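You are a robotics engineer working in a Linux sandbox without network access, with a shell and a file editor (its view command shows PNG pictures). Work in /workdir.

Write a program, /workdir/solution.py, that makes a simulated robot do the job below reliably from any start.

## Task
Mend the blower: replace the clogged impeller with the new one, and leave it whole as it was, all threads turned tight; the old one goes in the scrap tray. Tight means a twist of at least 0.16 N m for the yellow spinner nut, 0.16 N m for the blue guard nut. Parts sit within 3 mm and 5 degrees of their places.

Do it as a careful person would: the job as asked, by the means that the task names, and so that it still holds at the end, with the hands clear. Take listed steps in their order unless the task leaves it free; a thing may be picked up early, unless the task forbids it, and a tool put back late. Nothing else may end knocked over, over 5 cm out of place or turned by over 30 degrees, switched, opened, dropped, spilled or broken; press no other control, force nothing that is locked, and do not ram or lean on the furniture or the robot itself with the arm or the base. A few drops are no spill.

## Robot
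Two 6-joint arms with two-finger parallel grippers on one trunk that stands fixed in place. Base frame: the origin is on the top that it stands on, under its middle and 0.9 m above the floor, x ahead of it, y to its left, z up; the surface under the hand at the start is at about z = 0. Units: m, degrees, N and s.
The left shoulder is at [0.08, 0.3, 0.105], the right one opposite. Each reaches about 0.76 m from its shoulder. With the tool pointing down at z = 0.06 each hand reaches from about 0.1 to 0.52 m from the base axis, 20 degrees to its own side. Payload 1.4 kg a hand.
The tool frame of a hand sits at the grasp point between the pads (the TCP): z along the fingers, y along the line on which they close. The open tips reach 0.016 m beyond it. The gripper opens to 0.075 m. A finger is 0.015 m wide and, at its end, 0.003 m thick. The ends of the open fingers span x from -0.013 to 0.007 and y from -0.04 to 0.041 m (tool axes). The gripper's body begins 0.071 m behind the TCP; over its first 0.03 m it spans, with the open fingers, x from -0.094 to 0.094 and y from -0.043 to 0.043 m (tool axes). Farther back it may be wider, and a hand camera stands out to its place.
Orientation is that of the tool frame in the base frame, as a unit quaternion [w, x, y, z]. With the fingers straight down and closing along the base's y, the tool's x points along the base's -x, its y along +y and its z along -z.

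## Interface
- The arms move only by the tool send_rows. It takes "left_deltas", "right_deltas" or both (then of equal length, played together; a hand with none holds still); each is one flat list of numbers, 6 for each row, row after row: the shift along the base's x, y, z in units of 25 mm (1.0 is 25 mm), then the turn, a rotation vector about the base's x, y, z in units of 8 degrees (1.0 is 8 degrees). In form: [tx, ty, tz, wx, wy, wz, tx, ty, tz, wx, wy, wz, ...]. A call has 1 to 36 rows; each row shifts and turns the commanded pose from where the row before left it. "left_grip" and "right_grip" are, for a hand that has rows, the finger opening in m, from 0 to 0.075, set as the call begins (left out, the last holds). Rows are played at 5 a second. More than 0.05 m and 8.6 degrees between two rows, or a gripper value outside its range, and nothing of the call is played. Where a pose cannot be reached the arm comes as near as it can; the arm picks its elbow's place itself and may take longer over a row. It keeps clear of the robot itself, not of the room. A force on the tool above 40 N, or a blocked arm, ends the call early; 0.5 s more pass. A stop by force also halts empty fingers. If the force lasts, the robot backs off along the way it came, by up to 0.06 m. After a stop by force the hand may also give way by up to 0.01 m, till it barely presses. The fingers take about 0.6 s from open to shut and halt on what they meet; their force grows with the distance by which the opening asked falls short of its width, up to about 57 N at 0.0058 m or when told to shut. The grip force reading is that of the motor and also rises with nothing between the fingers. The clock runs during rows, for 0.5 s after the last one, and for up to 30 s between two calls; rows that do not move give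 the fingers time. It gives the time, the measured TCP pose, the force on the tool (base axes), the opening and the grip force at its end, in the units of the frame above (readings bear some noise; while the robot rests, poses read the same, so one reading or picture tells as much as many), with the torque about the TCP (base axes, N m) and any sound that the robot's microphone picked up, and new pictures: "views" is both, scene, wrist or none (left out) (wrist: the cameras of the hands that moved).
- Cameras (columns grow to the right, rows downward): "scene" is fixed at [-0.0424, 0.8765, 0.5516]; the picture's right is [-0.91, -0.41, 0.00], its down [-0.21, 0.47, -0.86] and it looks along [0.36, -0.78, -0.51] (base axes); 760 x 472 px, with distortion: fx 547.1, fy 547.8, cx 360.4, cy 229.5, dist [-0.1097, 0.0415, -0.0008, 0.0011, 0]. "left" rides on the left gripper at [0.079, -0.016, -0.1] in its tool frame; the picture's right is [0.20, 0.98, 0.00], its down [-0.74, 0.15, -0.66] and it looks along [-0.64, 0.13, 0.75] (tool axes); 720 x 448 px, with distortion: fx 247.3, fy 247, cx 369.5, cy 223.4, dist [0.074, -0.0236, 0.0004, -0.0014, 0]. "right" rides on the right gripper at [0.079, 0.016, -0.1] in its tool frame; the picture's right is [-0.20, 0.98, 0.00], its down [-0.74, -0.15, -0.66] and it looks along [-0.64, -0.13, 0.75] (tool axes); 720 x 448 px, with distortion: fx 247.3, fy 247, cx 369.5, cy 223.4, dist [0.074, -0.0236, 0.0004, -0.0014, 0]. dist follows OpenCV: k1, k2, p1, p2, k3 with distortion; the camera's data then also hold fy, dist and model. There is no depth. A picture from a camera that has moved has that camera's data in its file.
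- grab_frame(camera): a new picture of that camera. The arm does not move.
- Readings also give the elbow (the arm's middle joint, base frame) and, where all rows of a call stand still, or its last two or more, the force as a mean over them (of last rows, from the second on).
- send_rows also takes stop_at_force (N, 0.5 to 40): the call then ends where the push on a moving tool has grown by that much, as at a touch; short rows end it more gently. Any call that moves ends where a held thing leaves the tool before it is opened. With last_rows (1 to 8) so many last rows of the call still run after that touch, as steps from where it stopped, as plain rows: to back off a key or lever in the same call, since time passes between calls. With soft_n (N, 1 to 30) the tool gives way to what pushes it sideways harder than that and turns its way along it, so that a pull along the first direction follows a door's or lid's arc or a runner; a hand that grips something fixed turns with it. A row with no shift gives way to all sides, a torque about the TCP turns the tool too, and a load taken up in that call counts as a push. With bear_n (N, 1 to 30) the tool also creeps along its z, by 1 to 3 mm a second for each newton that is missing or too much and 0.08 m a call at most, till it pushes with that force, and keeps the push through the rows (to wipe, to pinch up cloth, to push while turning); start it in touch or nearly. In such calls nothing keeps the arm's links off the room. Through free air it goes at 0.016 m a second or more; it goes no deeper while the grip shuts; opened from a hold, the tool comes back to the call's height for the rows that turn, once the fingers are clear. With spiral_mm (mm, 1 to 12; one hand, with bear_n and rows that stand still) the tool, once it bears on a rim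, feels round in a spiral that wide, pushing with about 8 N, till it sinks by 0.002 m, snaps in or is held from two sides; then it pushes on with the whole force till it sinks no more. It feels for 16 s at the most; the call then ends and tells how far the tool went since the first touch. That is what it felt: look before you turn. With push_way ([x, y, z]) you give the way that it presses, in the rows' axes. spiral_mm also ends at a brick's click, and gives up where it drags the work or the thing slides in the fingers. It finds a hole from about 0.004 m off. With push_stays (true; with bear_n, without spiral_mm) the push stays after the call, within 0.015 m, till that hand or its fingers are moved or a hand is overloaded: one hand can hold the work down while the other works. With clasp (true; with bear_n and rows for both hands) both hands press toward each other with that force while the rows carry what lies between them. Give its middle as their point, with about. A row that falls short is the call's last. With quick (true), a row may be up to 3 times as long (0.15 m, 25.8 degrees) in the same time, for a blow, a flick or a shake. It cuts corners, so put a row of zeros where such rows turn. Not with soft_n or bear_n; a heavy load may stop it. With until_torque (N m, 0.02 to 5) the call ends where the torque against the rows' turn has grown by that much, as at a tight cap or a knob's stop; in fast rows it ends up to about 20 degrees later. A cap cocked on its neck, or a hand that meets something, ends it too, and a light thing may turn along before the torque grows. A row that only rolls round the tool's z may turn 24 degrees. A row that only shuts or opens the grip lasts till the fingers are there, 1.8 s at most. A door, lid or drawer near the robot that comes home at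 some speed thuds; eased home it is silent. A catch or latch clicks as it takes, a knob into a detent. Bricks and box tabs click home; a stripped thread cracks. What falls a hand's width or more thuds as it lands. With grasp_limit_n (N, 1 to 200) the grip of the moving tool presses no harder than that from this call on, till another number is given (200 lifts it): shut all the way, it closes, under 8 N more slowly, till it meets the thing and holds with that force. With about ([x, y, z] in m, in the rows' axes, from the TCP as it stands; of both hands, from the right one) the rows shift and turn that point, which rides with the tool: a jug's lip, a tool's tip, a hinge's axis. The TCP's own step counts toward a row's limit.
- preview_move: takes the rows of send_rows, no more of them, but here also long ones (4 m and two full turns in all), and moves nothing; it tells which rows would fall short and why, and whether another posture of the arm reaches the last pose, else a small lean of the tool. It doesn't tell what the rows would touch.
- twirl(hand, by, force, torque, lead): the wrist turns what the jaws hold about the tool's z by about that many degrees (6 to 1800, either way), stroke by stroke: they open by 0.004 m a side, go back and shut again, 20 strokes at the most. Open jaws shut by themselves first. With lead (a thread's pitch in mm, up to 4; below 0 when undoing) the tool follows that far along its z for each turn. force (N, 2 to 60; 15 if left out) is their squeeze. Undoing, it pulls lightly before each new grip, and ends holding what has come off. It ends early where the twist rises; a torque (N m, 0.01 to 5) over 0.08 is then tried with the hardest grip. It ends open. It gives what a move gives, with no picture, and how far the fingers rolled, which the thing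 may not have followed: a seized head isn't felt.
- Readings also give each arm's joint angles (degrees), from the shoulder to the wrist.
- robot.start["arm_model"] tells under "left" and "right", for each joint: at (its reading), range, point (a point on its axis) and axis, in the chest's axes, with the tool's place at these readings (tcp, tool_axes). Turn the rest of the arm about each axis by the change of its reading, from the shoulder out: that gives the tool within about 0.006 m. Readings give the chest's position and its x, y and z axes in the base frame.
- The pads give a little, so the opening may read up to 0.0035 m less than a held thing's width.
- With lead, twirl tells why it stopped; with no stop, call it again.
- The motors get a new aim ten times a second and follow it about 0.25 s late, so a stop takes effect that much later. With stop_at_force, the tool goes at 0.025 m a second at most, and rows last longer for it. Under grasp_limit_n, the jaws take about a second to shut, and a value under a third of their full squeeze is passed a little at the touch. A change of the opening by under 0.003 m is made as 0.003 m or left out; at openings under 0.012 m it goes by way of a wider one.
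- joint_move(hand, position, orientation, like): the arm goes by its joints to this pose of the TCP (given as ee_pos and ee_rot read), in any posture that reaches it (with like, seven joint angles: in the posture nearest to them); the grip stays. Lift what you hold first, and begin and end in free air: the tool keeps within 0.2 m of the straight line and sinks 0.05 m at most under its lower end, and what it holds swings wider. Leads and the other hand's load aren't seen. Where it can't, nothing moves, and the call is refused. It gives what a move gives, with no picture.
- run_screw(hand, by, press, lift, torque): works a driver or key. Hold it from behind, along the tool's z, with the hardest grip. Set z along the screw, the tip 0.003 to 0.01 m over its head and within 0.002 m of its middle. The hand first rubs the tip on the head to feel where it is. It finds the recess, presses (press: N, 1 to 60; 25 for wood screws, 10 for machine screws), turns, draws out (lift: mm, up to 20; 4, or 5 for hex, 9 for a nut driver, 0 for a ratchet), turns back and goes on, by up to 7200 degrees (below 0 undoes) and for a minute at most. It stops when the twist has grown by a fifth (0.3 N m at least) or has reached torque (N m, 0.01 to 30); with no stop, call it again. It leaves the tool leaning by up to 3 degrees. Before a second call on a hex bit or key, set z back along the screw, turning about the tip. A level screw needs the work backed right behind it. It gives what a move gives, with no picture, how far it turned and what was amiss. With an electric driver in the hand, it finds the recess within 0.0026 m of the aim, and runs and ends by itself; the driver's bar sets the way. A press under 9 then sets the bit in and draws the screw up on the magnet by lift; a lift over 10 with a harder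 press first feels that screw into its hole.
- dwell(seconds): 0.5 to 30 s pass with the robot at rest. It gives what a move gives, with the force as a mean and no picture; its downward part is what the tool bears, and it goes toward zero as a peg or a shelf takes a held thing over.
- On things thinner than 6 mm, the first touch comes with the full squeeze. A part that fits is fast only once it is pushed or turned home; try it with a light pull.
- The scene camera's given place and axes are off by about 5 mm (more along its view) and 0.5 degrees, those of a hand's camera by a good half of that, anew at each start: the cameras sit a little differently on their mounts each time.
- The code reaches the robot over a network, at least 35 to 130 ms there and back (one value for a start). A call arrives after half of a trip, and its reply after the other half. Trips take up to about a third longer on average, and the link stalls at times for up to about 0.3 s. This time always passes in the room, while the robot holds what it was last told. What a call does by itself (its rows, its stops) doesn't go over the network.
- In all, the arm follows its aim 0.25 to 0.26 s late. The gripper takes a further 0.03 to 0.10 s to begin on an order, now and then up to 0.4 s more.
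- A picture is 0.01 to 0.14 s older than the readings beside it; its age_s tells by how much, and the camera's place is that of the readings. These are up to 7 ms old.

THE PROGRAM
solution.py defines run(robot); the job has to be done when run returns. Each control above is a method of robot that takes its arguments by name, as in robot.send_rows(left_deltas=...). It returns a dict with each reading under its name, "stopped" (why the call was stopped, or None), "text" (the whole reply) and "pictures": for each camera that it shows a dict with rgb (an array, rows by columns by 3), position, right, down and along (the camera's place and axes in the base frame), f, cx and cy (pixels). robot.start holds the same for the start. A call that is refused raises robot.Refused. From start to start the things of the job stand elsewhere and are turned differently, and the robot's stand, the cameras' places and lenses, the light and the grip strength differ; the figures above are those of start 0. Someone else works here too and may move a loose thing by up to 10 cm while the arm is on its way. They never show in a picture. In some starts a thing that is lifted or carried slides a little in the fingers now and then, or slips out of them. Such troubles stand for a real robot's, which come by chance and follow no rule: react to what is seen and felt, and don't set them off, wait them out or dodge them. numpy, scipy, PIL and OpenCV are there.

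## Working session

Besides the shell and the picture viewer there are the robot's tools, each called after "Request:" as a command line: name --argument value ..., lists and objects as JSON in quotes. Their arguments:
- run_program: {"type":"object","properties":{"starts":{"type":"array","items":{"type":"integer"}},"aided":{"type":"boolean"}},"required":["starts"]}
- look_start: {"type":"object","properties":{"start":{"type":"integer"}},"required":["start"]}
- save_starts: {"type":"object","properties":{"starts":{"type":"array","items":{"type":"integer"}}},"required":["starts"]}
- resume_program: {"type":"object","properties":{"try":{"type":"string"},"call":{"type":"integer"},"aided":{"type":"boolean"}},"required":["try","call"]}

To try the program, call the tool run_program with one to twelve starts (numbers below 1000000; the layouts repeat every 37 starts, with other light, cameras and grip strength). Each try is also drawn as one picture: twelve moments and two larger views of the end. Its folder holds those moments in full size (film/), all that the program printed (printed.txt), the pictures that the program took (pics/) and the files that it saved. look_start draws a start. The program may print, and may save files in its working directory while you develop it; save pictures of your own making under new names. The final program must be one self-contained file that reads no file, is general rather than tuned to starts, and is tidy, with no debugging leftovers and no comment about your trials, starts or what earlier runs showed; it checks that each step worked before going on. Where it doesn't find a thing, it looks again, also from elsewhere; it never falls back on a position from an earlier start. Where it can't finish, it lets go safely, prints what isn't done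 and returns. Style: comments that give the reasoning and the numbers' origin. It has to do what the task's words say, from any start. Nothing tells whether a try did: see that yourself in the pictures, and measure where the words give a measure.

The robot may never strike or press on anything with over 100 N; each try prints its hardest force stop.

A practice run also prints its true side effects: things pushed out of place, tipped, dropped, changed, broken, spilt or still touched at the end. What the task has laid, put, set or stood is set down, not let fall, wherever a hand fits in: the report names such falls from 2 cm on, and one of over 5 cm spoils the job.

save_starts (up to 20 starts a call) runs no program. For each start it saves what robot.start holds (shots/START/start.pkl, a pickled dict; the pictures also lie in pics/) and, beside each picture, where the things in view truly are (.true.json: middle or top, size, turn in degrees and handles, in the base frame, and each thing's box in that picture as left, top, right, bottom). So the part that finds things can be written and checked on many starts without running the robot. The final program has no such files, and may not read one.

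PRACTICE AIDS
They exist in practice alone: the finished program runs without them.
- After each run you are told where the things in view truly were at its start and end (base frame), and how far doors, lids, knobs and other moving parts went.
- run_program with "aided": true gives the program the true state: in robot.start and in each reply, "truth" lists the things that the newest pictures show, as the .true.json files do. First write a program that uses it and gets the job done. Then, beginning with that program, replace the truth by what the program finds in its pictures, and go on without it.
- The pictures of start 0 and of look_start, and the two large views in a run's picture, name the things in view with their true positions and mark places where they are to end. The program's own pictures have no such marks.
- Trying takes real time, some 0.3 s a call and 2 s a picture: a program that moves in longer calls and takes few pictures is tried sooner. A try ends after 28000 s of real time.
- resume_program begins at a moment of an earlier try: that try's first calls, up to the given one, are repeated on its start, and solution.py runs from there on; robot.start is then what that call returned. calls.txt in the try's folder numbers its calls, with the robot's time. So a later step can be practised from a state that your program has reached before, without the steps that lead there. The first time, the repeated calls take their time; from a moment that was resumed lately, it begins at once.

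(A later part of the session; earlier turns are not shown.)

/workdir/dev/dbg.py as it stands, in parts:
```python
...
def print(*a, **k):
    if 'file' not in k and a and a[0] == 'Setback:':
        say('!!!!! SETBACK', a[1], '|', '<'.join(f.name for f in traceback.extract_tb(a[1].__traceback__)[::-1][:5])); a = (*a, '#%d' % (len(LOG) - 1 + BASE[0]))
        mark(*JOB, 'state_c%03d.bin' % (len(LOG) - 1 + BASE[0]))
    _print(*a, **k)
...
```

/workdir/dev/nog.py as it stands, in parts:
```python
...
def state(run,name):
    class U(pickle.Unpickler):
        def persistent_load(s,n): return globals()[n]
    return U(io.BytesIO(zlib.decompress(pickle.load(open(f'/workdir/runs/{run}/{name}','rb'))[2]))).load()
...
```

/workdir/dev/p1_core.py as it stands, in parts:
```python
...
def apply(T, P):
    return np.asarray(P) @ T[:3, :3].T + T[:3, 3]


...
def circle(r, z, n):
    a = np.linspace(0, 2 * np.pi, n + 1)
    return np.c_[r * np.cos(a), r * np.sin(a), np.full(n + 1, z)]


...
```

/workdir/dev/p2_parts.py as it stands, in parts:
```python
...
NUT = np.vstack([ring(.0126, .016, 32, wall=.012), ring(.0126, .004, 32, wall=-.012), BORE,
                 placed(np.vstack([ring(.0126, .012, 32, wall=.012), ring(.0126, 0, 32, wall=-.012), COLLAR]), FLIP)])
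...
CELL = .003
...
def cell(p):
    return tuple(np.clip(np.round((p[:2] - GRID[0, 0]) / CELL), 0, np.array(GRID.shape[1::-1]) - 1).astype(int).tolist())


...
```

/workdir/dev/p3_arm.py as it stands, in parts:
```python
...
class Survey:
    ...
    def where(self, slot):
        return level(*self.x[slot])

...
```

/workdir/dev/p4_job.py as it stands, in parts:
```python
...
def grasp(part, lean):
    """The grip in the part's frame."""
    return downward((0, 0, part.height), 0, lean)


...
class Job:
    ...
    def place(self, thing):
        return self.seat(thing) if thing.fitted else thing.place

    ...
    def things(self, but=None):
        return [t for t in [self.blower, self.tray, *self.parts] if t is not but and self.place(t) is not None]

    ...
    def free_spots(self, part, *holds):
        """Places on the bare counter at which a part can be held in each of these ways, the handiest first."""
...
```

```bash
cd /workdir/dev; sed -n 530,800p p4_job.py
```

```text
    def line_up(self, part, yaw, offset):
        """Brings the held part to just above its stud or shaft, by sight."""
        arm = self.arm

        def goal(height):
            seat = self.survey.where(Survey.BLOWER) @ part.seat
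            shift = apply(level(0, 0, yaw(seat) + heading(inv(arm.held))), (*offset, 0))
            return level(*seat[:2, 3] + shift[:2], yaw(seat), part.entry + height)

        for height in .025, .006, .004, .004:
            T = goal(height) @ inv(arm.held)
            arm.travel(arm.eased(T) if height > .01 else T)
            arm.settle(.002 if height > .01 else .001, 2)
            seen = self.watch(self.blower)
            self.see_held()
            miss = gap(arm.pose() @ arm.held, goal(height))
            if not seen:
                self.search(self.blower)
            if not seen or norm(miss[:2]) > .015:
                raise Setback('the blower is not where it was')
            if height < .01 and norm(miss[:2]) + np.radians(abs(miss[5])) * STUD * bool(part.symmetry) < .0012:
                break
        arm.line(goal(.0025) @ inv(arm.held))

    def slide_on(self, part, yaw):
        """Lowers the held guard or impeller over its studs or shaft."""
        arm, seat = self.arm, part.seat[2, 3]
        for offset in OFFSETS:
            self.line_up(part, yaw, offset)
            met = self.lower(part.entry - .005) or self.lower(seat + .007, .005) or self.lower(seat - .008)
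            self.see_held()
            if met and (arm.pose() @ arm.held)[2, 3] < seat + .003:
                part.fitted = True
                self.let_go()
                self.watch(self.blower)
                place, share, _ = fit_pose(arm.look(), part.model, self.seat(part), arm.camera(), .002, 2)
                if share > .5 and self.is_seated(part, place):
                    return
                part.lose()
                raise Setback(f'the {part.name} is not seen on its seat')
            arm.line(lifted(arm.pose(), part.entry + .004 - (arm.pose() @ arm.held)[2, 3]), step=.006)
        self.park(part)     # to grip it anew
        raise Setback(f'the {part.name} does not go on')

    # ------------------------------------------------------------ parts that fell

    def any_grip(self, part):
        """A pose and an opening with which to grip a part however it lies, and however near to other things."""
        arm, place, grips = self.arm, part.place, []
        ahead, upright = arm.chain.bearing(place[:3, 3]), tilt(place) < 45
        on_side = 45 <= tilt(place) <= 135
        middle = apply(place, (0, 0, .01))
        middle[2] = apply(place, NUT[:, :3])[:, 2].min() + .0125        # leaning fingertips reach 0.011 m below the grip
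        for yaw in np.arange(0, 360, 15) + (pointing(place) if on_side else ahead):
            for lean in np.linspace(-ROLL, ROLL, 9):
                T = turned(place, yaw) @ grasp(part, lean) if upright else downward(middle, yaw, lean)
                # Best are fingers along its axis, as they have the least way to turn it upright, then a handy
                # yaw and a steep view. A nut on its side can be turned up only if it is gripped across its wheel.
                cost = tilt(inv(place) @ T @ FLIP) + .1 * abs(wrap(yaw - ahead)) + (.1 * lean if not upright else abs(lean - 5))
                askew = abs(wrap(yaw - pointing(place), 180)) * on_side
                cost += 2 * askew if askew < 20 else 150 - askew
                grips.append((cost + 60 * sum(norm(gap(T, tried)[3:]) < 25 for tried in part.tried), T))
        grips.sort(key=lambda grip: grip[0])
        for opening, clearance, shifts in (OPEN, .003, [0]), (.034, .002, [0, -.004, .004]):
            tips = arm.tips(opening)
            for T in (T @ level(shift, 0) for _, T in grips for shift in shifts):
                if self.room(apply(T, tips), part) > clearance and self.can(T, .02, 4 * clearance):
                    return T, opening
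        raise Setback(f'there is no way to grip the {part.name}')

    def creep(self, T, part):
        """Lowers the open fingers toward a part that may lie next to anything, stopping at a touch.

        A stop makes the hand give way, so this is not for the last 6 mm, where the tips may well meet the floor.
        """
        self.arm.line(self.arm.eased(T, 0.), step=.006, stop_at_force=12, still=1)
        if self.arm.pose()[2, 3] > T[2, 3] + .006:
            raise Setback(f'the fingers met something on the way to the {part.name}')

    def pick_up(self, part):
        """Grips a part that fell, unless it has gone."""
        arm = self.arm
        T, opening = self.any_grip(part)
        part.tried.append(T)
        arm.travel(arm.eased(lifted(T, .06)), grip=opening, still=1, look=True)
        for height, lower in (.06, .022), (.022, .006):
            before = part.place
            if not self.follow(part) or norm(gap(part.place, before)[:3]) > .02:
                part.place = None
                return
            T = frame(gap(part.place, before)[:3]) @ T
            arm.line(arm.eased(lifted(T, height), 0.))
            arm.settle(tries=1)
            self.creep(lifted(T, lower), part)
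        arm.line(arm.eased(T, 0.), step=.004)
        arm.send([], grip=0., still=1)
        if 45 <= tilt(part.place) <= 135:       # the pads have turned it square to themselves, by its faces if they are close
            askew = wrap(pointing(part.place) - heading(arm.pose()) + 90 * (arm.width < .02), 180)
            part.place = nudge(part.place @ level(0, 0, 0, .01), [0, 0, 0, 0, 0, -askew]) @ level(0, 0, 0, -.01)
        self.holding(part)
        part.tried = []
        self.lift(part)

    def holder(self, part):
        """The impeller into which a nut has fallen, if any."""
        for wheel in (self.old, self.new) if part.model is NUT else ():
            if self.place(wheel) is not None:
                off = gap(part.place, self.place(wheel))
                if norm(off[:2]) < .045 and off[2] < HUB - .005:
                    return wheel
        return None

    def bring_out(self, nut, wheel):
        """Sets an impeller on the counter, turned so that the hand can get at the nut that fell into it."""
        arm, lean = self.arm, next(self.leans(wheel, (self.place(wheel), .05)), None)
        self.approach(wheel, self.grip_for(wheel, lean, lambda T: abs(apply(inv(T), nut.place[:3, 3])[1]) < .018))
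        inside, nut.place = inv(turned(self.place(wheel), heading(arm.pose()))) @ nut.place, None
        self.pick(wheel)
        self.park(wheel, groove_grip(inside[:2, 3]))

    def way_to(self, nut, wheel):
        """Which way from an impeller's axis a nut lies in it. Hub and rim hide much, so three views are summed up."""
        arm, ring, votes = self.arm, circle(.027, .014, 72)[1:], np.zeros(72)
        for T in self.close_views(wheel.place):
            arm.travel(T, grip=OPEN, still=1, look=True)
            if self.watch(wheel):
                pic = arm.look()
                u = pic.project(ring + wheel.place[:3, 3], arm.camera())
                x, y = u[pic.shows(u)].astype(int).T
                votes[pic.shows(u)] += tint(pic, nut.colour)[y, x]
        if votes.sum() < 3:         # one clear view gives about 10
            raise Setback(f'the {nut.name} is not seen in the {wheel.name}')
        near = cdist(ring, ring) < .018
        return (votes * near[(near @ votes).argmax()]) @ ring

    def fish_out(self, nut, wheel):
        """Moves a nut from inside an impeller to the open counter, where it can be seen how it lies."""
        arm, hold = self.arm, groove_grip(gap(nut.place, self.place(wheel)))

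        def grip(back=0.):      # along the leaning fingers the tips enter well clear of the rim
            return frame(wheel.place[:3, 3]) @ hold @ frame((0, 0, -back))

        if wheel.fitted or not self.can(grip(), .02, .005):
            self.bring_out(nut, wheel)
        nut.place = None
        hold = groove_grip(self.way_to(nut, wheel))
        for back in .08, .055, .055:
            arm.travel(arm.eased(grip(back), 0.), grip=.034)
            arm.settle(tries=2)
            self.watch(wheel)
        self.creep(grip(.006), nut)
        arm.line(grip(), step=.004)
        # The pads flank the hub too, which is a little narrower than the nut: squeeze hard only above it.
        arm.send([], grip=0., still=8, grasp_limit_n=4)
        arm.line(grip(.015), step=.006)
        arm.line(arm.eased(lifted(grip(.015), .04), 0.), step=.01)
        arm.send([], grip=0., still=2, grasp_limit_n=NO_LIMIT)
        nut.place = arm.pose() @ inv(hold) @ level(*1.1 * hold[:2, 3], 0, .003)
        self.holding(nut)
        self.park(nut)
        nut.astray = True

    def roll(self, nut):
        """Sets a held nut down as nearly upright as the hand can lean: from its head on its side, from there on its foot."""
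        arm = self.arm

        def tipped(lean):
            return downward((0, 0, 0), 0, lean) @ arm.held

        for inward in 32, 24, 12:       # the wrist allows less lean inward than outward
            lean = min(range(-inward, ROLL + 1, 2), key=lambda lean: tilt(tipped(lean)) + .3 * abs(lean))
            height = max(-apply(tipped(lean), NUT[:, :3])[:, 2].min(), .0125)
            hold, next_hold = downward((0, 0, height), 0, lean), downward((0, 0, .0125), 0, -min(lean, inward))
            spot = next(self.free_spots(nut, hold, next_hold), None)
            if spot is not None and self.shunned[cell(spot[:3, 3])[::-1]] < 3:       # it may roll on from there
                break
        self.put_down(nut, self.free_spot(nut, hold, next_hold) @ hold @ arm.held)
        nut.axis = nut.place[:3, 2]

    def close_views(self, place):
        """Poses that show a place from near by and from up to three sides."""
        arm, views = self.arm, []
        for turn in 0, 80, -80:
            with suppress(Setback):     # at the end of the arm's swing one side is out of reach
                for height in .08, .12, TRAVEL:
                    T = arm.facing(np.r_[arm.over(place)[:2], min(place[2, 3] + height, TRAVEL + .02)], turn)
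                    x, y, z = apply(inv(T @ inv(GRIP) @ arm.lens()), place[:3, 3])
                    in_view = abs(x) < z and -.7 * z < y < .1 * z       # lower in the picture come the fingers
                    if in_view and self.can(T, 0.) and self.room(apply(T, arm.tips(OPEN)), None) > .012:
                        break
                views.append(T)
        return views

    def inspect(self, part):
        """Takes a close look at a fallen part, and more from other sides unless it is seen clearly."""
        place, best = part.place, (None, 0)
        for T in self.close_views(place):
            self.arm.travel(T, grip=OPEN, still=1, look=True)
            if place[2, 3] > FLOOR / 2:
                self.watch(self.blower)
            best = max(best, self.spot_astray(part), key=lambda fit: fit[1])
            if best[1] > .6:
                break
        part.place = best[0]
        if part.place is None:
            part.phantoms.append(place)

    def retrieve(self, part):
        """Finds a part that fell and puts it upright on a free place, unless it fell where it belongs."""
        arm, part.phantoms = self.arm, []
        if arm.load not in (None, part):
            self.park(arm.load)
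        for _ in range(8):
            if arm.load is not part:
                if part.place is None:
                    self.search(part)
                self.inspect(part)
                if part.place is None:
                    continue
                if self.is_seated(part, part.place):
                    part.astray, part.fitted = False, True
                    if part.model is NUT:       # there is no telling how well it is on its thread
                        self.take_off(part)
                    return
                if self.is_scrapped(part):
                    part.astray, part.place = False, levelled(part.place, TRAY_FLOOR)
                    return
                if self.holder(part):
                    self.fish_out(part, self.holder(part))
                else:
                    self.pick_up(part)
            if arm.load is part:
                if part.model is not NUT or tilt(arm.held @ FLIP) < ROLL - 5:
                    return self.park(part)
                self.roll(part)
        raise Setback(f'the {part.name} cannot be put upright')

    # ------------------------------------------------------------ nuts

    def yaw(self, T, hold):
        """The yaw of a hand pose on the scale of sweep()."""
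        ahead = self.arm.chain.bearing(T[:3, 3]) - heading(hold)
        return ahead + wrap(heading(T @ inv(hold)) - ahead)

    def axle(self, nut):
        """What the hand swings round. Each grip drags the blower a little: aim 0.5 mm back toward where it stood."""
        place = self.seat(nut)
        back = (self.anchor @ nut.seat)[:2, 3] - place[:2, 3]
        return frame((*back * min(.25, .0005 / (norm(back) + 1e-9)), 0)) @ place

    def stroke(self, nut, hold, end, shut=True, rate=22., **options):
        """Swings the hand round the nut's axis to the yaw `end`; a shut hand follows the thread's pitch."""
        arm, place, climb = self.arm, self.axle(nut), shut * PITCH / 360
        arm.bias = np.zeros(6)      # the friction that it made up for now pulls the other way
        arm.catch_up()
        start, angles = self.yaw(arm.pose(arm.aim), hold), [arm.aim]
        for yaw in np.linspace(start, end, int(np.ceil(abs(end - start) / rate)) + 1)[1:]:
            angles.append(arm.solve(lifted(turned(place, yaw), climb * (yaw - start)) @ hold, -8., angles[-1]))
            if angles[-1] is None:
                raise Setback(f'the hand cannot swing round the {nut.name}')
        done = arm.send(angles[1:], grip=0. if shut else OPEN, quick=bool(rate > 7), **options)
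        nut.rise += climb * (self.yaw(arm.pose(), hold) - start)
        return done

    def regrip(self, nut, hold, end):
        """Opens, swings back and centres on the nut again."""
        arm = self.arm
        arm.load = None
        self.stroke(nut, hold, end, shut=False, wait=2, look=True)
        # Rows add up with a small creep; in free air the hand shows where the command has really got to.
        arm.sent = frame(.3 * gap(arm.tcp, arm.sent)[:3]) @ arm.sent
```

```bash
cd /workdir/dev; cat mk.sh; cat dbg.py 2>/dev/null | head -120; cat maps2.py; cat nog.py; cat off.py; cat fake.py | head -80; ls ../runs/038_start465 ../runs/038_start465/pics | head -60
```

```text
#!/bin/bash
# mk.sh [hookfile] [statefile ...]
cd /workdir/dev; cat p1_core.py p2_parts.py p3_arm.py p4_job.py dbg.py > ../solution.py
[ -n "$1" ] && [ "$1" != - ] && cat $1 >> ../solution.py
shift
for f in "$@"; do echo "STATE.append('$(base64 -w0 $f)')" >> ../solution.py; python3 -c "import pickle;print('$f resume call',pickle.load(open('$f','rb'))[:2])"; done
python3 -m py_compile ../solution.py


# ======== dev harness
import pickle, traceback, time, zlib, base64
LOG = []
NOTES = open('notes.txt', 'w')
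np.set_printoptions(linewidth=250, suppress=True, precision=4)
BASE = [0]
def say(*a):
    print('#%d t=%.0f' % (len(LOG) - 1 + BASE[0], LOG[-1]['clock']), *a, file=NOTES, flush=True)
def pack(r):
    r = dict(r); r['pictures'] = {k: {**v, 'rgb': cv2.imencode('.png', v['rgb'])[1]} for k, v in r.get('pictures', {}).items()}
    return r
class Rec:
    def __init__(s, robot):
        s.robot = robot; s.start = robot.start; s.Refused = robot.Refused; LOG.append(pack(robot.start))
    def __getattr__(s, name):
        def f(**k):
            r = getattr(s.robot, name)(**k); e = pack(r); e['call'] = (name, k); LOG.append(e); return r
        return f
def extra(r):
    std = ('clock', 'left_', 'right_', 'chest', 'left joints', 'right joints', 'truth', 'stops so far')
    return ' | '.join(l for l in r.get('text', '').split('\n') if l and not l.startswith(std))
MM = [1000, 1000, 1000, 1, 1, 1]
def v1(v): return '[' + ' '.join('%.1f' % x for x in v) + ']'
def truth(r, name): return [t for t in r.get('truth', []) if name in t['name'] and 'centre' in t]
def caller():
    import sys
    f, n = sys._getframe(2), []
    while f and len(n) < 3:
        c = f.f_code.co_name
        if c not in ('send', 'note', 'f', 'w', 'run', 'attempt', 'look', 'line', 'swing', '<lambda>'): n.append(c)
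        f = f.f_back
    return '<'.join(n[:2])
_note = Arm.note
def note(s, reply):
    _note(s, reply)
    LOG[-1]['dbg'] = dict(side=s.side, q=s.q, sent=getattr(s, 'sent', None), aim=getattr(s, 'aim', None), bias=s.bias, errors=s.errors, mount=s.mount, pose=s.pose(), tcp=s.tcp, held=s.held if s.load else None, load=s.load and s.load.name)
    if hasattr(s, 'aim'):
        a = s; say(caller(), a.side[0], v1(a.pose()[:3, 3] * 1000), 'y%.0f l%.0f' % (heading(a.pose()), np.degrees(np.arccos(min(1, -a.pose()[2, 2])))), 'miss', v1(gap(a.pose(), a.pose(a.aim)) * MM), 'F', v1(a.force), 'Mz %.2f' % a.moment[2], 'w%.1f' % (a.width * 1000), 'P' if a.picture else '', extra(a.reply))
Arm.note = note
def wrapm(cls, name, after):
    g = getattr(cls, name)
    def w(s, *a, **k):
        r = g(s, *a, **k); after(s, r, *a, **k); return r
    setattr(cls, name, w)
LAST = [0, 0, np.zeros(6)]
_fit = fit_view
def fit_view(pic, M, prior, *a, **k):
    r = _fit(pic, M, prior, *a, **k); LAST[:] = r[2], r[3], gap(r[0], prior); return r
def last(s): return 'share %.2f n %d ' % tuple(LAST[:2]) + v1(LAST[2] * MM)
def o1(s, T, arm, model, slot, *a, **k):
    LOG[-1].setdefault('fits', []).append((model, T, s.x.copy(), slot))
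    say('     obs', 'ok' if T is not None else 'FAIL', last(s), v1(s.x[slot] * [1000, 1000, 1, 1000]))
wrapm(Survey, 'observe', o1)
wrapm(Survey, 'observe_fingers', lambda s, r, arm: say('     fingers', r, last(s), 'err', v1(arm.errors * ([1] * 6 + [1000] * 6 + [1] * 3))))
def tr(j, thing, P):
    name = {'blower': 'yellow' if j.yellow.fitted else 'spare', 'blue nut': 'blue', 'yellow nut': 'yellow', 'guard': 'inlet'}.get(thing.name, thing.name)
    t = truth(j.arm.reply, name)
    if not t or P is None: return ''
    t = min(t, key=lambda t: norm(np.array(t['centre'][:2]) - P[:2, 3]))
    c = apply(P, (0, 0, t['size'][2] / 2)) if name != 'spare' else apply(P, (0, .0105, .064))
    return 'est-truth ' + v1((c - t['centre']) * 1000) + ' yaw %.0f/%.0f tilt %s' % (heading(P), t['yaw'], t['tilt'])
wrapm(Job, 'spot', lambda j, r, thing, *a: say('     spot', thing.name, None if r[0] is None else v1(np.r_[r[0][:2, 3] * 1000, heading(r[0])]), '%.2f' % r[1], tr(j, thing, r[0])))
wrapm(Job, 'spot_astray', lambda j, r, thing: say('     astray', thing.name, lie(r[0]), '%.2f' % r[1], tr(j, thing, r[0])))
def lie(r): return None if r is None else v1(np.r_[r[:3, 3] * 1000, tilt(r), pointing(r)])
wrapm(Job, 'follow', lambda j, r, p: say('     astray follow', r, lie(p.place), tr(j, p, p.place)))
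wrapm(Job, 'watch', lambda j, r, thing, **k: say('     watch', thing.name, r, tr(j, j.blower if thing.fitted else thing, (j.blower if thing.fitted else thing).place)))
def o2(j, r):
    a = j.arm; P = a.pose() @ a.held; LOG[-1]['held'] = a.held
    say('     held', last(j.survey), 'to seat', v1(gap(P, j.survey.where(Survey.BLOWER) @ a.load.seat) * MM), 'tilt %.1f' % np.degrees(np.arccos(min(1, P[2, 2]))), tr(j, a.load, P))
wrapm(Job, 'see_held', o2)
wrapm(Job, 'is_free', lambda j, r, nut: say('     is_free', r, 'rise %.2f' % (nut.rise * 1000)))
def freeze(job):
    keep = [(a.robot, a.reply, a.picture) for a in job.arms]
    for a in job.arms: a.robot = a.reply = a.picture = None
    fl, job.failures = job.failures, None
    class P(pickle.Pickler):
        def persistent_id(s, o):
            if isinstance(o, type) and o.__name__ in globals() and o is globals()[o.__name__] and o.__module__ == Job.__module__: return o.__name__
            if isinstance(o, np.ndarray): return next((n for n in ('NUT', 'GUARD', 'IMPELLER', 'TRAY') if globals()[n] is o), None)
    import io; f = io.BytesIO(); P(f).dump(job)
    for a, k in zip(job.arms, keep): a.robot, a.reply, a.picture = k
    job.failures = fl
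    return zlib.compress(f.getvalue())
def thaw(data, robot):
    class U(pickle.Unpickler):
        def persistent_load(s, n): return globals()[n]
    import io; job = U(io.BytesIO(zlib.decompress(data))).load()
    for a in job.arms: a.robot = robot; a.reply = robot.start
    job.failures = Setback, robot.Refused
    return job
STATE = []
JOB = []
def mark(job, i, name=None):
    JOB[:] = job, i
    open(name or 'state_%02d.bin' % i, 'wb').write(pickle.dumps((i, len(LOG) - 1 + BASE[0], freeze(job))))
def hook(job, i): pass
_print = print
def print(*a, **k):
    if 'file' not in k and a and a[0] == 'Setback:':
        say('!!!!! SETBACK', a[1], '|', '<'.join(f.name for f in traceback.extract_tb(a[1].__traceback__)[::-1][:5])); a = (*a, '#%d' % (len(LOG) - 1 + BASE[0]))
        mark(*JOB, 'state_c%03d.bin' % (len(LOG) - 1 + BASE[0]))
    _print(*a, **k)
def run(robot):
    i = -1
    try:
        robot = Rec(robot); first = 0
        if STATE:
            cands = [(a, b, thaw(c, robot)) for a, b, c in (pickle.loads(base64.b64decode(s)) for s in STATE)]
            first, BASE[0], job = min(cands, key=lambda c: sum(norm(a.tcp[:3, 3] - robot.start[a.side + '_ee_pos']) for a in c[2].arms))
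        else: job = Job(robot)
        for i, (what, f) in list(enumerate(job.steps()))[first:]:
            mark(job, i); say('=====', i, what)
            if hook(job, i): break
            if not job.attempt(f):
                print('NOT DONE', what); job.give_up(); break
        say('===== end'); print('ended at step', i, LOG[-1]['clock'])
    except Exception: say(traceback.format_exc()); print('step', i, traceback.format_exc()[-150:])
    finally: pickle.dump(LOG, open('log.pkl', 'wb'))
from nog import *
import glob
from multiprocessing import Pool
def draw(run):
    j=state(run,'state_02.bin'); arm=j.arm
    pr=open(f'/workdir/runs/{run}/notes.txt').read()
    j.guard_spot=next(j.free_spots(j.guard,grasp(j.guard,10)),None)
    new=[]
    for p in (*j.blue,j.guard,j.yellow):
        lean=j.nut_lean(p) if p.model is NUT else next(j.leans(p,(j.seat(p),.025)))
        p.fitted=False; arm.load=p
        p.place=next(j.free_spots(p,grasp(p,lean)),None); arm.load=None
        if p.place is None: print(run,'no room',p.name); continue
        j.shunned+=np.linalg.norm(GRID-p.place[:2,3],axis=2)<.05
        new.append(p.place)
    im=np.where(j.bare[...,None],255,90).astype(np.uint8).repeat(3,2)
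    for t in j.things():
        for x,y,r in t.footprint: cv2.circle(im,cell(apply(j.place(t),(x,y,0))),int(r/CELL),(0,0,255) if t.model is NUT else (0,150,0),1)
    for a in j.arms: cv2.circle(im,cell([*a.foot,0]),17,(255,0,0),1)
    for P in new: cv2.line(im,cell(P[:3,3]),cell(apply(P,(.085,0,0))),(0,0,255),2)
    for m in re.finditer(r'put_down<park [lr] \[([-\d.]+) ([-\d.]+) ([-\d.]+)\] y(-?\d+) l(\d+)',pr):
        x,y,z,yaw,l=map(float,m.groups()); p=np.array([x,y,0])/1000
        cv2.circle(im,cell(p),3,(255,100,0),-1)
    im=np.ascontiguousarray(im[::-1,::-1].transpose(1,0,2)); c=int(300-j.arm.foot[1]/CELL)
    im=im[50:,max(0,c-170):c+170]
    cv2.putText(im,run[-8:],(2,14),0,.5,(0,255,255),1)
    print(run,[np.round(P[:2,3],2).tolist() for P in new])
    return im
ims=Pool(4).map(draw,sys.argv[1:])
while len(ims)%4: ims.append(ims[0]*0)
cv2.imwrite('m.jpg',np.vstack([np.hstack(ims[i:i+4]) for i in range(0,len(ims),4)]))
from off import *
import zlib,re
def state(run,name):
    class U(pickle.Unpickler):
        def persistent_load(s,n): return globals()[n]
    return U(io.BytesIO(zlib.decompress(pickle.load(open(f'/workdir/runs/{run}/{name}','rb'))[2]))).load()
if __name__=='__main__':
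  for run,c in (a.split(':') for a in sys.argv[1:]):
    j=state(run,f'state_c{c}.bin'); arm=j.arm
    nut=[p for p in j.parts if p.astray][0]; print(run,c,nut.name,nut.place[:3,3]*1000,'nut_lean',j.nut_lean(nut))
    for lean in (j.nut_lean(nut),0,10,20):
        hold=grasp(nut,lean); ahead=arm.chain.bearing(nut.place[:3,3])-heading(hold); row=[]
        for t in (0,20,-20,40,-40,60,-60,80,-80,100,-100):
            T=turned(nut.place,ahead+t)@hold; P=apply(T,HAND)
            row.append('%s%s%d'%('.' if arm.solve(T,4.) is not None else 'X','.' if arm.solve(lifted(T,.02)) is not None else 'X',j.room(P,None)*1000))
        print('  ',lean,' '.join(row))
# offline replay helpers: job state at a logged call
from ana import *
class R0: Refused=KeyError
def unpack(r):
    r=dict(r); r['pictures']={k:{**v,'rgb':cv2.imdecode(v['rgb'],1) if v['rgb'].ndim!=3 else v['rgb']} for k,v in r.get('pictures',{}).items()}; return r
def jobat(L,i,run=None,step=None):
    r=R0(); r.start=unpack(L[0])
    if step is None: job=Job(r)
    else:
        import zlib
        class U(pickle.Unpickler):
            def persistent_load(s,n): return globals()[n]
        job=U(io.BytesIO(zlib.decompress(pickle.load(open(f'/workdir/runs/{run}/state_{step:02d}.bin','rb'))[2]))).load()
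    setcall(job,L,i); return job
def setcall(job,L,i):
    d=L[i]['dbg']; a=job.arm=job.arms[d['side']=='right']; a.errors=d['errors'].copy(); job.survey.x[job.survey.own[a.side]]=a.errors
    a.mount=d['mount']; a.note(unpack(L[i]))
# dry run against a kinematic stand-in with stubbed vision, to catch plain errors and planning failures
import sys,pickle,numpy as np,importlib.util,os,time,cv2,traceback
sys.path.insert(0,'/workdir/dev'); from lay import things
os.makedirs('/tmp/fk',exist_ok=True); os.chdir('/tmp/fk')
sp=importlib.util.spec_from_file_location('s','/workdir/solution.py'); m=importlib.util.module_from_spec(sp); sys.modules['s']=m; sp.loader.exec_module(m)
J={}
class Fake:
    class Refused(Exception): pass
    def __init__(s,n):
        s.start=pickle.load(open(f'/workdir/shots/{n}/start.pkl','rb'))
        for p in s.start['pictures'].values(): p['rgb']=p['rgb'][:8,:8].copy()
        s.r=dict(s.start); s.T={}; s.C={}; s.M={}; s.t=0; s.q={}; s.pics=0; s.low=1
        for h in('left','right'):
            s.T[h]=m.frame(s.r[h+'_ee_pos'],m.Rotation.from_quat(np.roll(s.r[h+'_ee_rot'],-1)).as_matrix()); s.C[h]=m.Chain(s.r['arm_model'][h],np.array(s.r['chest position'])); s.M[h]=m.inv(s.T[h])@m.Picture(s.r['pictures'][h]).T; s.q[h]=s.C[h].ik(s.T[h])
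    def send_rows(s,**k):
        r=dict(s.r); r['pictures']={}; r['stopped']=None; r['text']=''; job=J['job']
        for h in('left','right'):
            if h+'_deltas' not in k: continue
            R=np.reshape(k[h+'_deltas'],(-1,6))*([.025]*3+[8]*3); assert 1<=len(R)<=36; s.t+=len(R)*.2+.6; f=3 if k.get('quick') else 1
            if 'until_torque' in k and [p for p in job.parts if p.fitted and p.rise<0]: R=R[:4]
            for d in R:
                assert m.norm(d[:3])<.05*f and m.norm(d[3:])<8.6*f,d
                s.T[h]=m.nudge(s.T[h],d); q=s.C[h].ik(s.T[h],s.q[h]); s.q[h]=s.q[h] if q is None else q
            T=s.T[h].copy(); a=job.arm; r[h+'_wrist_force']=[0,0,0]; r[h+'_moment']=[0,0,0]
            if h+'_grip' in k: r[h+'_gripper_width']=max(k[h+'_grip'],.024)
            if a.load and a.side==h and not a.load.fitted and 'lower' in [f.name for f in traceback.extract_stack()]:
                P=T@m.GRIP@a.held; on=m.norm(P[:2,3]-job.blower.place[:2,3])<.11
                z=(a.load.entry-.001 if a.load.model is m.NUT else a.load.seat[2,3]) if on else 0
                pen=max(0,z-P[2,3]); T[2,3]+=pen; r[h+'_wrist_force']=[0,0,pen*2500]
            nut=[p for p in job.parts if p.fitted and p.rise<0]
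            if nut:
                r[h+'_moment']=[0,0,.5]
                if 'until_torque' in k: r['stopped']='torque'; s.T[h]=T
            q=s.q[h]=s.C[h].ik(T,s.q[h]) if s.C[h].ik(T,s.q[h]) is not None else s.C[h].ik(T); r[h+'_ee_pos']=T[:3,3].tolist(); r[h+'_ee_rot']=np.roll(m.Rotation.from_matrix(T[:3,:3]).as_quat(),1).tolist(); r[h+'_joint angles']=np.insert(q,2,0).tolist()
            if 'views' in k: s.pics+=1; c=T@s.M[h]; r['pictures'][h]={**s.start['pictures'][h],'position':c[:3,3],'right':c[:3,0],'down':c[:3,1],'along':c[:3,2]}
        r['clock']=s.t; s.r=r; return r
def go(n):
    TT=things(n); tt={t['name']:t for t in TT if 'centre' in t}; lv=lambda n:m.level(*tt[n]['centre'][:2],tt[n]['yaw'])
    G=m.GRID; bare=((G[...,0]>-.075)&(np.abs(G[...,1])<.69)&(G[...,0]<.54)).astype(np.uint8)
    for t in TT:
        if 'corners' in t: cv2.fillPoly(bare,[np.array([m.cell(np.array(c)) for c in t['corners']])],0)
    for y in(.3,-.3): cv2.rectangle(bare,m.cell(np.array([.02,y-.105])),m.cell(np.array([.1,y+.105])),0,-1)
    cv2.rectangle(bare,m.cell(np.array([-.1,-.2])),m.cell(np.array([.08,.2])),0,-1)
    m.bare_counter=lambda *a:(bare>0,bare>=0)
    init=m.Job.__init__
    def i2(s,r): init(s,r); J['job']=s
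    m.Job.__init__=i2
    def spot(s,t,z=0): return lv({'blower':'grey inlet guard'}.get(t.name,t.name)),1
    def watch(s,t,**k):
        s.arm.look(); t=s.blower if t.fitted else t
        if t.place is None: t.place=spot(s,t)[0]
        if t is s.blower: s.survey.expect(s.survey.BLOWER,t.place,0,0)
        return True
    m.fit_pose=lambda pic,M,place,*a:(place,1,99)
    m.Job.review=lambda j:None; m.Job.spot=spot; m.Job.watch=watch; m.Job.see_held=lambda s:s.arm.look(); m.Survey.observe=lambda *a:np.eye(4); m.Survey.observe_fingers=lambda *a:True
    def is_free(s,nut): s.arm.line(m.lifted(s.arm.pose(),.004),still=1,look=True); s.arm.line(m.lifted(s.arm.pose(),-.004)); return nut.fitted and nut.rise>.0059
    m.Job.is_free=is_free
    m.LOG.clear(); t=time.time(); f=Fake(n); m.NOTES=open(f'notes{n}.txt','w'); print(n,end=' '); m.run(f); j=J['job']; m.Job.__init__=init
    print('   cpu %.0f sim %.0f calls %d pics %d'%(time.time()-t,f.t,len(m.LOG),f.pics),'spots',[np.round(p.place[:2,3],2).tolist() for p in j.parts[:4] if p.place is not None],flush=True)
for n in sys.argv[1:]: go(int(n))
../runs/038_start465:
calls.txt
film
film.png
pics
printed.txt
solution.py

../runs/038_start465/pics:
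000_left.json
000_left.png
000_right.json
000_right.png
000_scene.json
000_scene.png
001_left.json
001_left.png
002_right.json
002_right.png
003_left.json
003_left.png
007_right.json
007_right.png
010_right.json
010_right.png
012_right.json
012_right.png
014_right.json
014_right.png
015_right.json
015_right.png
018_right.json
018_right.png
019_right.json
019_right.png
021_right.json
021_right.png
023_right.json
023_right.png
025_right.json
025_right.png
029_right.json
029_right.png
032_right.json
032_right.png
033_right.json
033_right.png
037_right.json
037_right.png
042_right.json
042_right.png
045_right.json
045_right.png
048_right.json
048_right.png
051_right.json
051_right.png
054_right.json
054_right.png
057_right.json
```

```bash
cd /workdir/dev; cat > hk5.py <<'E'
def hook(job, i): return i >= 5
E
./mk.sh hk5.py; cat p2_parts.py | sed -n '/^def bare_counter/,/^def /p'; grep -n "GRID\|CELL" p1_core.py p2_parts.py p3_arm.py | head -20
```

```text
def bare_counter(pic, T):
    """Cells seen to be bare, and cells seen at all. The counter is evenly speckled; things are smooth or edged."""
    light = np.log(pic.rgb.astype(np.float32).mean(2) + 15)
    grain = np.abs(cv2.GaussianBlur(light, (0, 0), .9) - cv2.GaussianBlur(light, (0, 0), 2.2))
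    grain = cv2.medianBlur(np.clip(grain * 4000, 0, 255).astype(np.uint8), 11)
    view, seen = from_above(pic, T, np.float32((grain > 30) & (grain < 200)), 0.)
    return seen & (cv2.GaussianBlur(view, (0, 0), 1.5) > .7), seen
p2_parts.py:109:CELL = .003
p2_parts.py:110:GRID = np.stack(np.meshgrid(np.arange(-.18, .78, CELL), np.arange(-.9, .9, CELL)), -1)     # all within reach
p2_parts.py:114:    return tuple(np.clip(np.round((p[:2] - GRID[0, 0]) / CELL), 0, np.array(GRID.shape[1::-1]) - 1).astype(int).tolist())
p2_parts.py:118:    """`image` laid out on GRID at the height z, and which cells are in sight and not too aslant."""
p2_parts.py:119:    u = pic.project(np.dstack([GRID, np.full(GRID.shape[:2], z)]), T).astype(np.float32)
p2_parts.py:120:    steep = np.linalg.norm(GRID - T[:2, 3], axis=2) < 2 * (T[2, 3] - z)
p2_parts.py:129:        found.append((*GRID[i, j], yaws[np.argmax([s[i, j] for s in scores])], best[i, j]))
p2_parts.py:142:    half, scores = int(np.abs(M[:, :2]).max() * 1.5 / CELL), []
p2_parts.py:146:        j, i = (np.round(m[:, :2] / CELL).astype(int) + half).T
p2_parts.py:185:    x, y = np.meshgrid(*[np.arange(-46, 47) * CELL] * 2)
p2_parts.py:272:    return cv2.distanceTransform(np.uint8(cells), cv2.DIST_L2, 5) * CELL
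```

Request:
run_program --starts '[465]' --aided true

```text
start 465: the program ran to its end; ended at 344 s after 138 calls; force stops 0; side effects: none; picture: runs/039_start465/film.png
truly, at the start (base frame, m): spare hood blower middle [0.327, -0.126, 0.064], turned -55.0 degrees; new impeller middle [0.159, 0.145, 0.026], turned 11.0 degrees; grey inlet guard middle [0.318, -0.132, 0.128], turned -55.0 degrees; yellow spinner nut middle [0.318, -0.132, 0.093], turned -55.0 degrees; blue guard nut middle [0.263, -0.051, 0.129], turned -55.0 degrees; blue guard nut middle [0.374, -0.213, 0.129], turned -55.0 degrees; clogged impeller middle [0.318, -0.132, 0.075], turned -55.0 degrees; scrap tray top [0.343, 0.139, 0.004], turned -110.0 degrees; scrap tray middle [0.343, 0.139, 0.015], turned -110.0 degrees; measuring jug middle [0.6, 0.31, 0.073], turned 110.0 degrees; washing-up liquid middle [0.63, -0.39, 0.113], turned -80.0 degrees; dial middle [0.65, -0.3, 0.048], turned to 0.0 degrees (shut 0.0, open 355.0); kitchen timer middle [0.65, -0.3, 0.017], turned -90.0 degrees; new grease filter middle [0.34, -0.543, 0.004], its own corners [[0.162, -0.283, 0.005], [0.162, -0.805, 0.005], [0.519, -0.805, 0.005], [0.519, -0.282, 0.005]], 100% lying open; saucepan middle [0.585, 0.03, 0.067], turned -90.0 degrees; new carbon filter middle [0.328, -0.555, 0.002], its own corners [[0.149, -0.295, 0.002], [0.15, -0.817, 0.002], [0.507, -0.817, 0.002], [0.508, -0.294, 0.002]], 100% lying open
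truly, at the end (base frame, m): spare hood blower middle [0.328, -0.126, 0.064], turned -56.0 degrees; new impeller middle [0.159, 0.145, 0.026], turned 11.0 degrees; grey inlet guard middle [0.117, -0.114, 0.014], turned -74.0 degrees; yellow spinner nut middle [0.319, -0.132, 0.093], turned -56.0 degrees; blue guard nut middle [0.199, 0.013, 0.008], turned -65.0 degrees; blue guard nut middle [0.079, -0.547, 0.008], turned 161.0 degrees; clogged impeller middle [0.319, -0.132, 0.075], turned -56.0 degrees; scrap tray top [0.343, 0.139, 0.004], turned -110.0 degrees; teaspoon middle [0.0, -0.13, 0.007], turned -86.0 degrees; scrap tray middle [0.343, 0.139, 0.015], turned -110.0 degrees
truly, parts that move: dial turns from 0 (shut) to 355 (open) degrees: 0 at the start, 0 to 0 on the way, 0 at the end
ended at step 5 344.1
```

```bash
cd /workdir/dev; cat > map3.py <<'E'
from nog import *
run=sys.argv[1]; ims=[]
for st in ('state_02.bin','state_04.bin'):
    j=state(run,st); arm=j.arm
    im=np.where(j.bare[...,None],255,90).astype(np.uint8).repeat(3,2)
    for t in j.things():
        for x,y,r in t.footprint: cv2.circle(im,cell(apply(j.place(t),(x,y,0))),int(r/CELL),(0,0,255) if t.model is NUT else (0,150,0),1)
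    for a in j.arms: cv2.circle(im,cell([*a.foot,0]),17,(255,0,0),1)
    print(st,None if j.guard_spot is None else j.guard_spot[:2,3])
    for lean in (5,10,20):
        sp=list(j.free_spots(j.guard,grasp(j.guard,lean))); print(lean,len(sp))
        for P in sp: cv2.circle(im,cell(P[:3,3]),1,(255,0,255),-1)
    im=np.ascontiguousarray(im[::-1,::-1].transpose(1,0,2)); ims.append(cv2.resize(im,None,fx=1.6,fy=1.6))
cv2.imwrite('m.jpg',np.vstack(ims))
E
python3 map3.py 039_start465; grep -n "look_round" ../runs/039_start465/notes.txt | cut -c1-150
```

```text
state_02.bin [ 0.12 -0.11]
5 3
10 4
20 4
state_04.bin [ 0.12 -0.11]
5 3
10 3
20 4
30:#11 t=44 travel<look_round r [334.8 -347.5 198.7] y-89 l12 miss [-0.9 1.2 -1.3 0.0 0.3 0.1] F [1.8 0.0 0.3] Mz 0.00 w74.9 P 
33:#12 t=47 travel<look_round r [178.9 -552.9 200.4] y-145 l12 miss [0.6 1.0 0.4 0.2 0.2 -0.0] F [-0.3 1.1 -1.1] Mz -0.03 w74.9 P 
36:#13 t=54 travel<look_round r [155.4 -564.2 200.9] y9 l10 miss [-0.4 -1.0 0.9 0.1 -0.2 -0.3] F [0.9 -0.4 0.7] Mz 0.00 w74.9 P 
39:#14 t=60 travel<look_round r [221.3 -70.2 201.7] y89 l13 miss [0.7 0.6 1.7 0.1 -0.1 0.0] F [0.9 1.0 1.5] Mz 0.00 w74.9 P 
42:#15 t=67 travel<look_round r [322.4 -203.4 201.0] y-49 l12 miss [-0.7 0.9 1.0 -0.2 -0.0 0.1] F [1.8 1.0 1.5] Mz 0.01 w74.9 P 
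45:#16 t=75 travel<look_round r [222.9 -72.5 200.4] y142 l10 miss [2.3 -1.8 0.4 0.2 0.3 -2.8] F [-0.1 1.3 1.1] Mz -0.03 w74.9  
46:#17 t=76 travel<look_round r [222.1 -68.9 201.4] y145 l10 miss [1.5 1.9 1.4 0.1 0.2 -0.2] F [0.1 -0.7 -0.8] Mz -0.02 w74.9 P 
```

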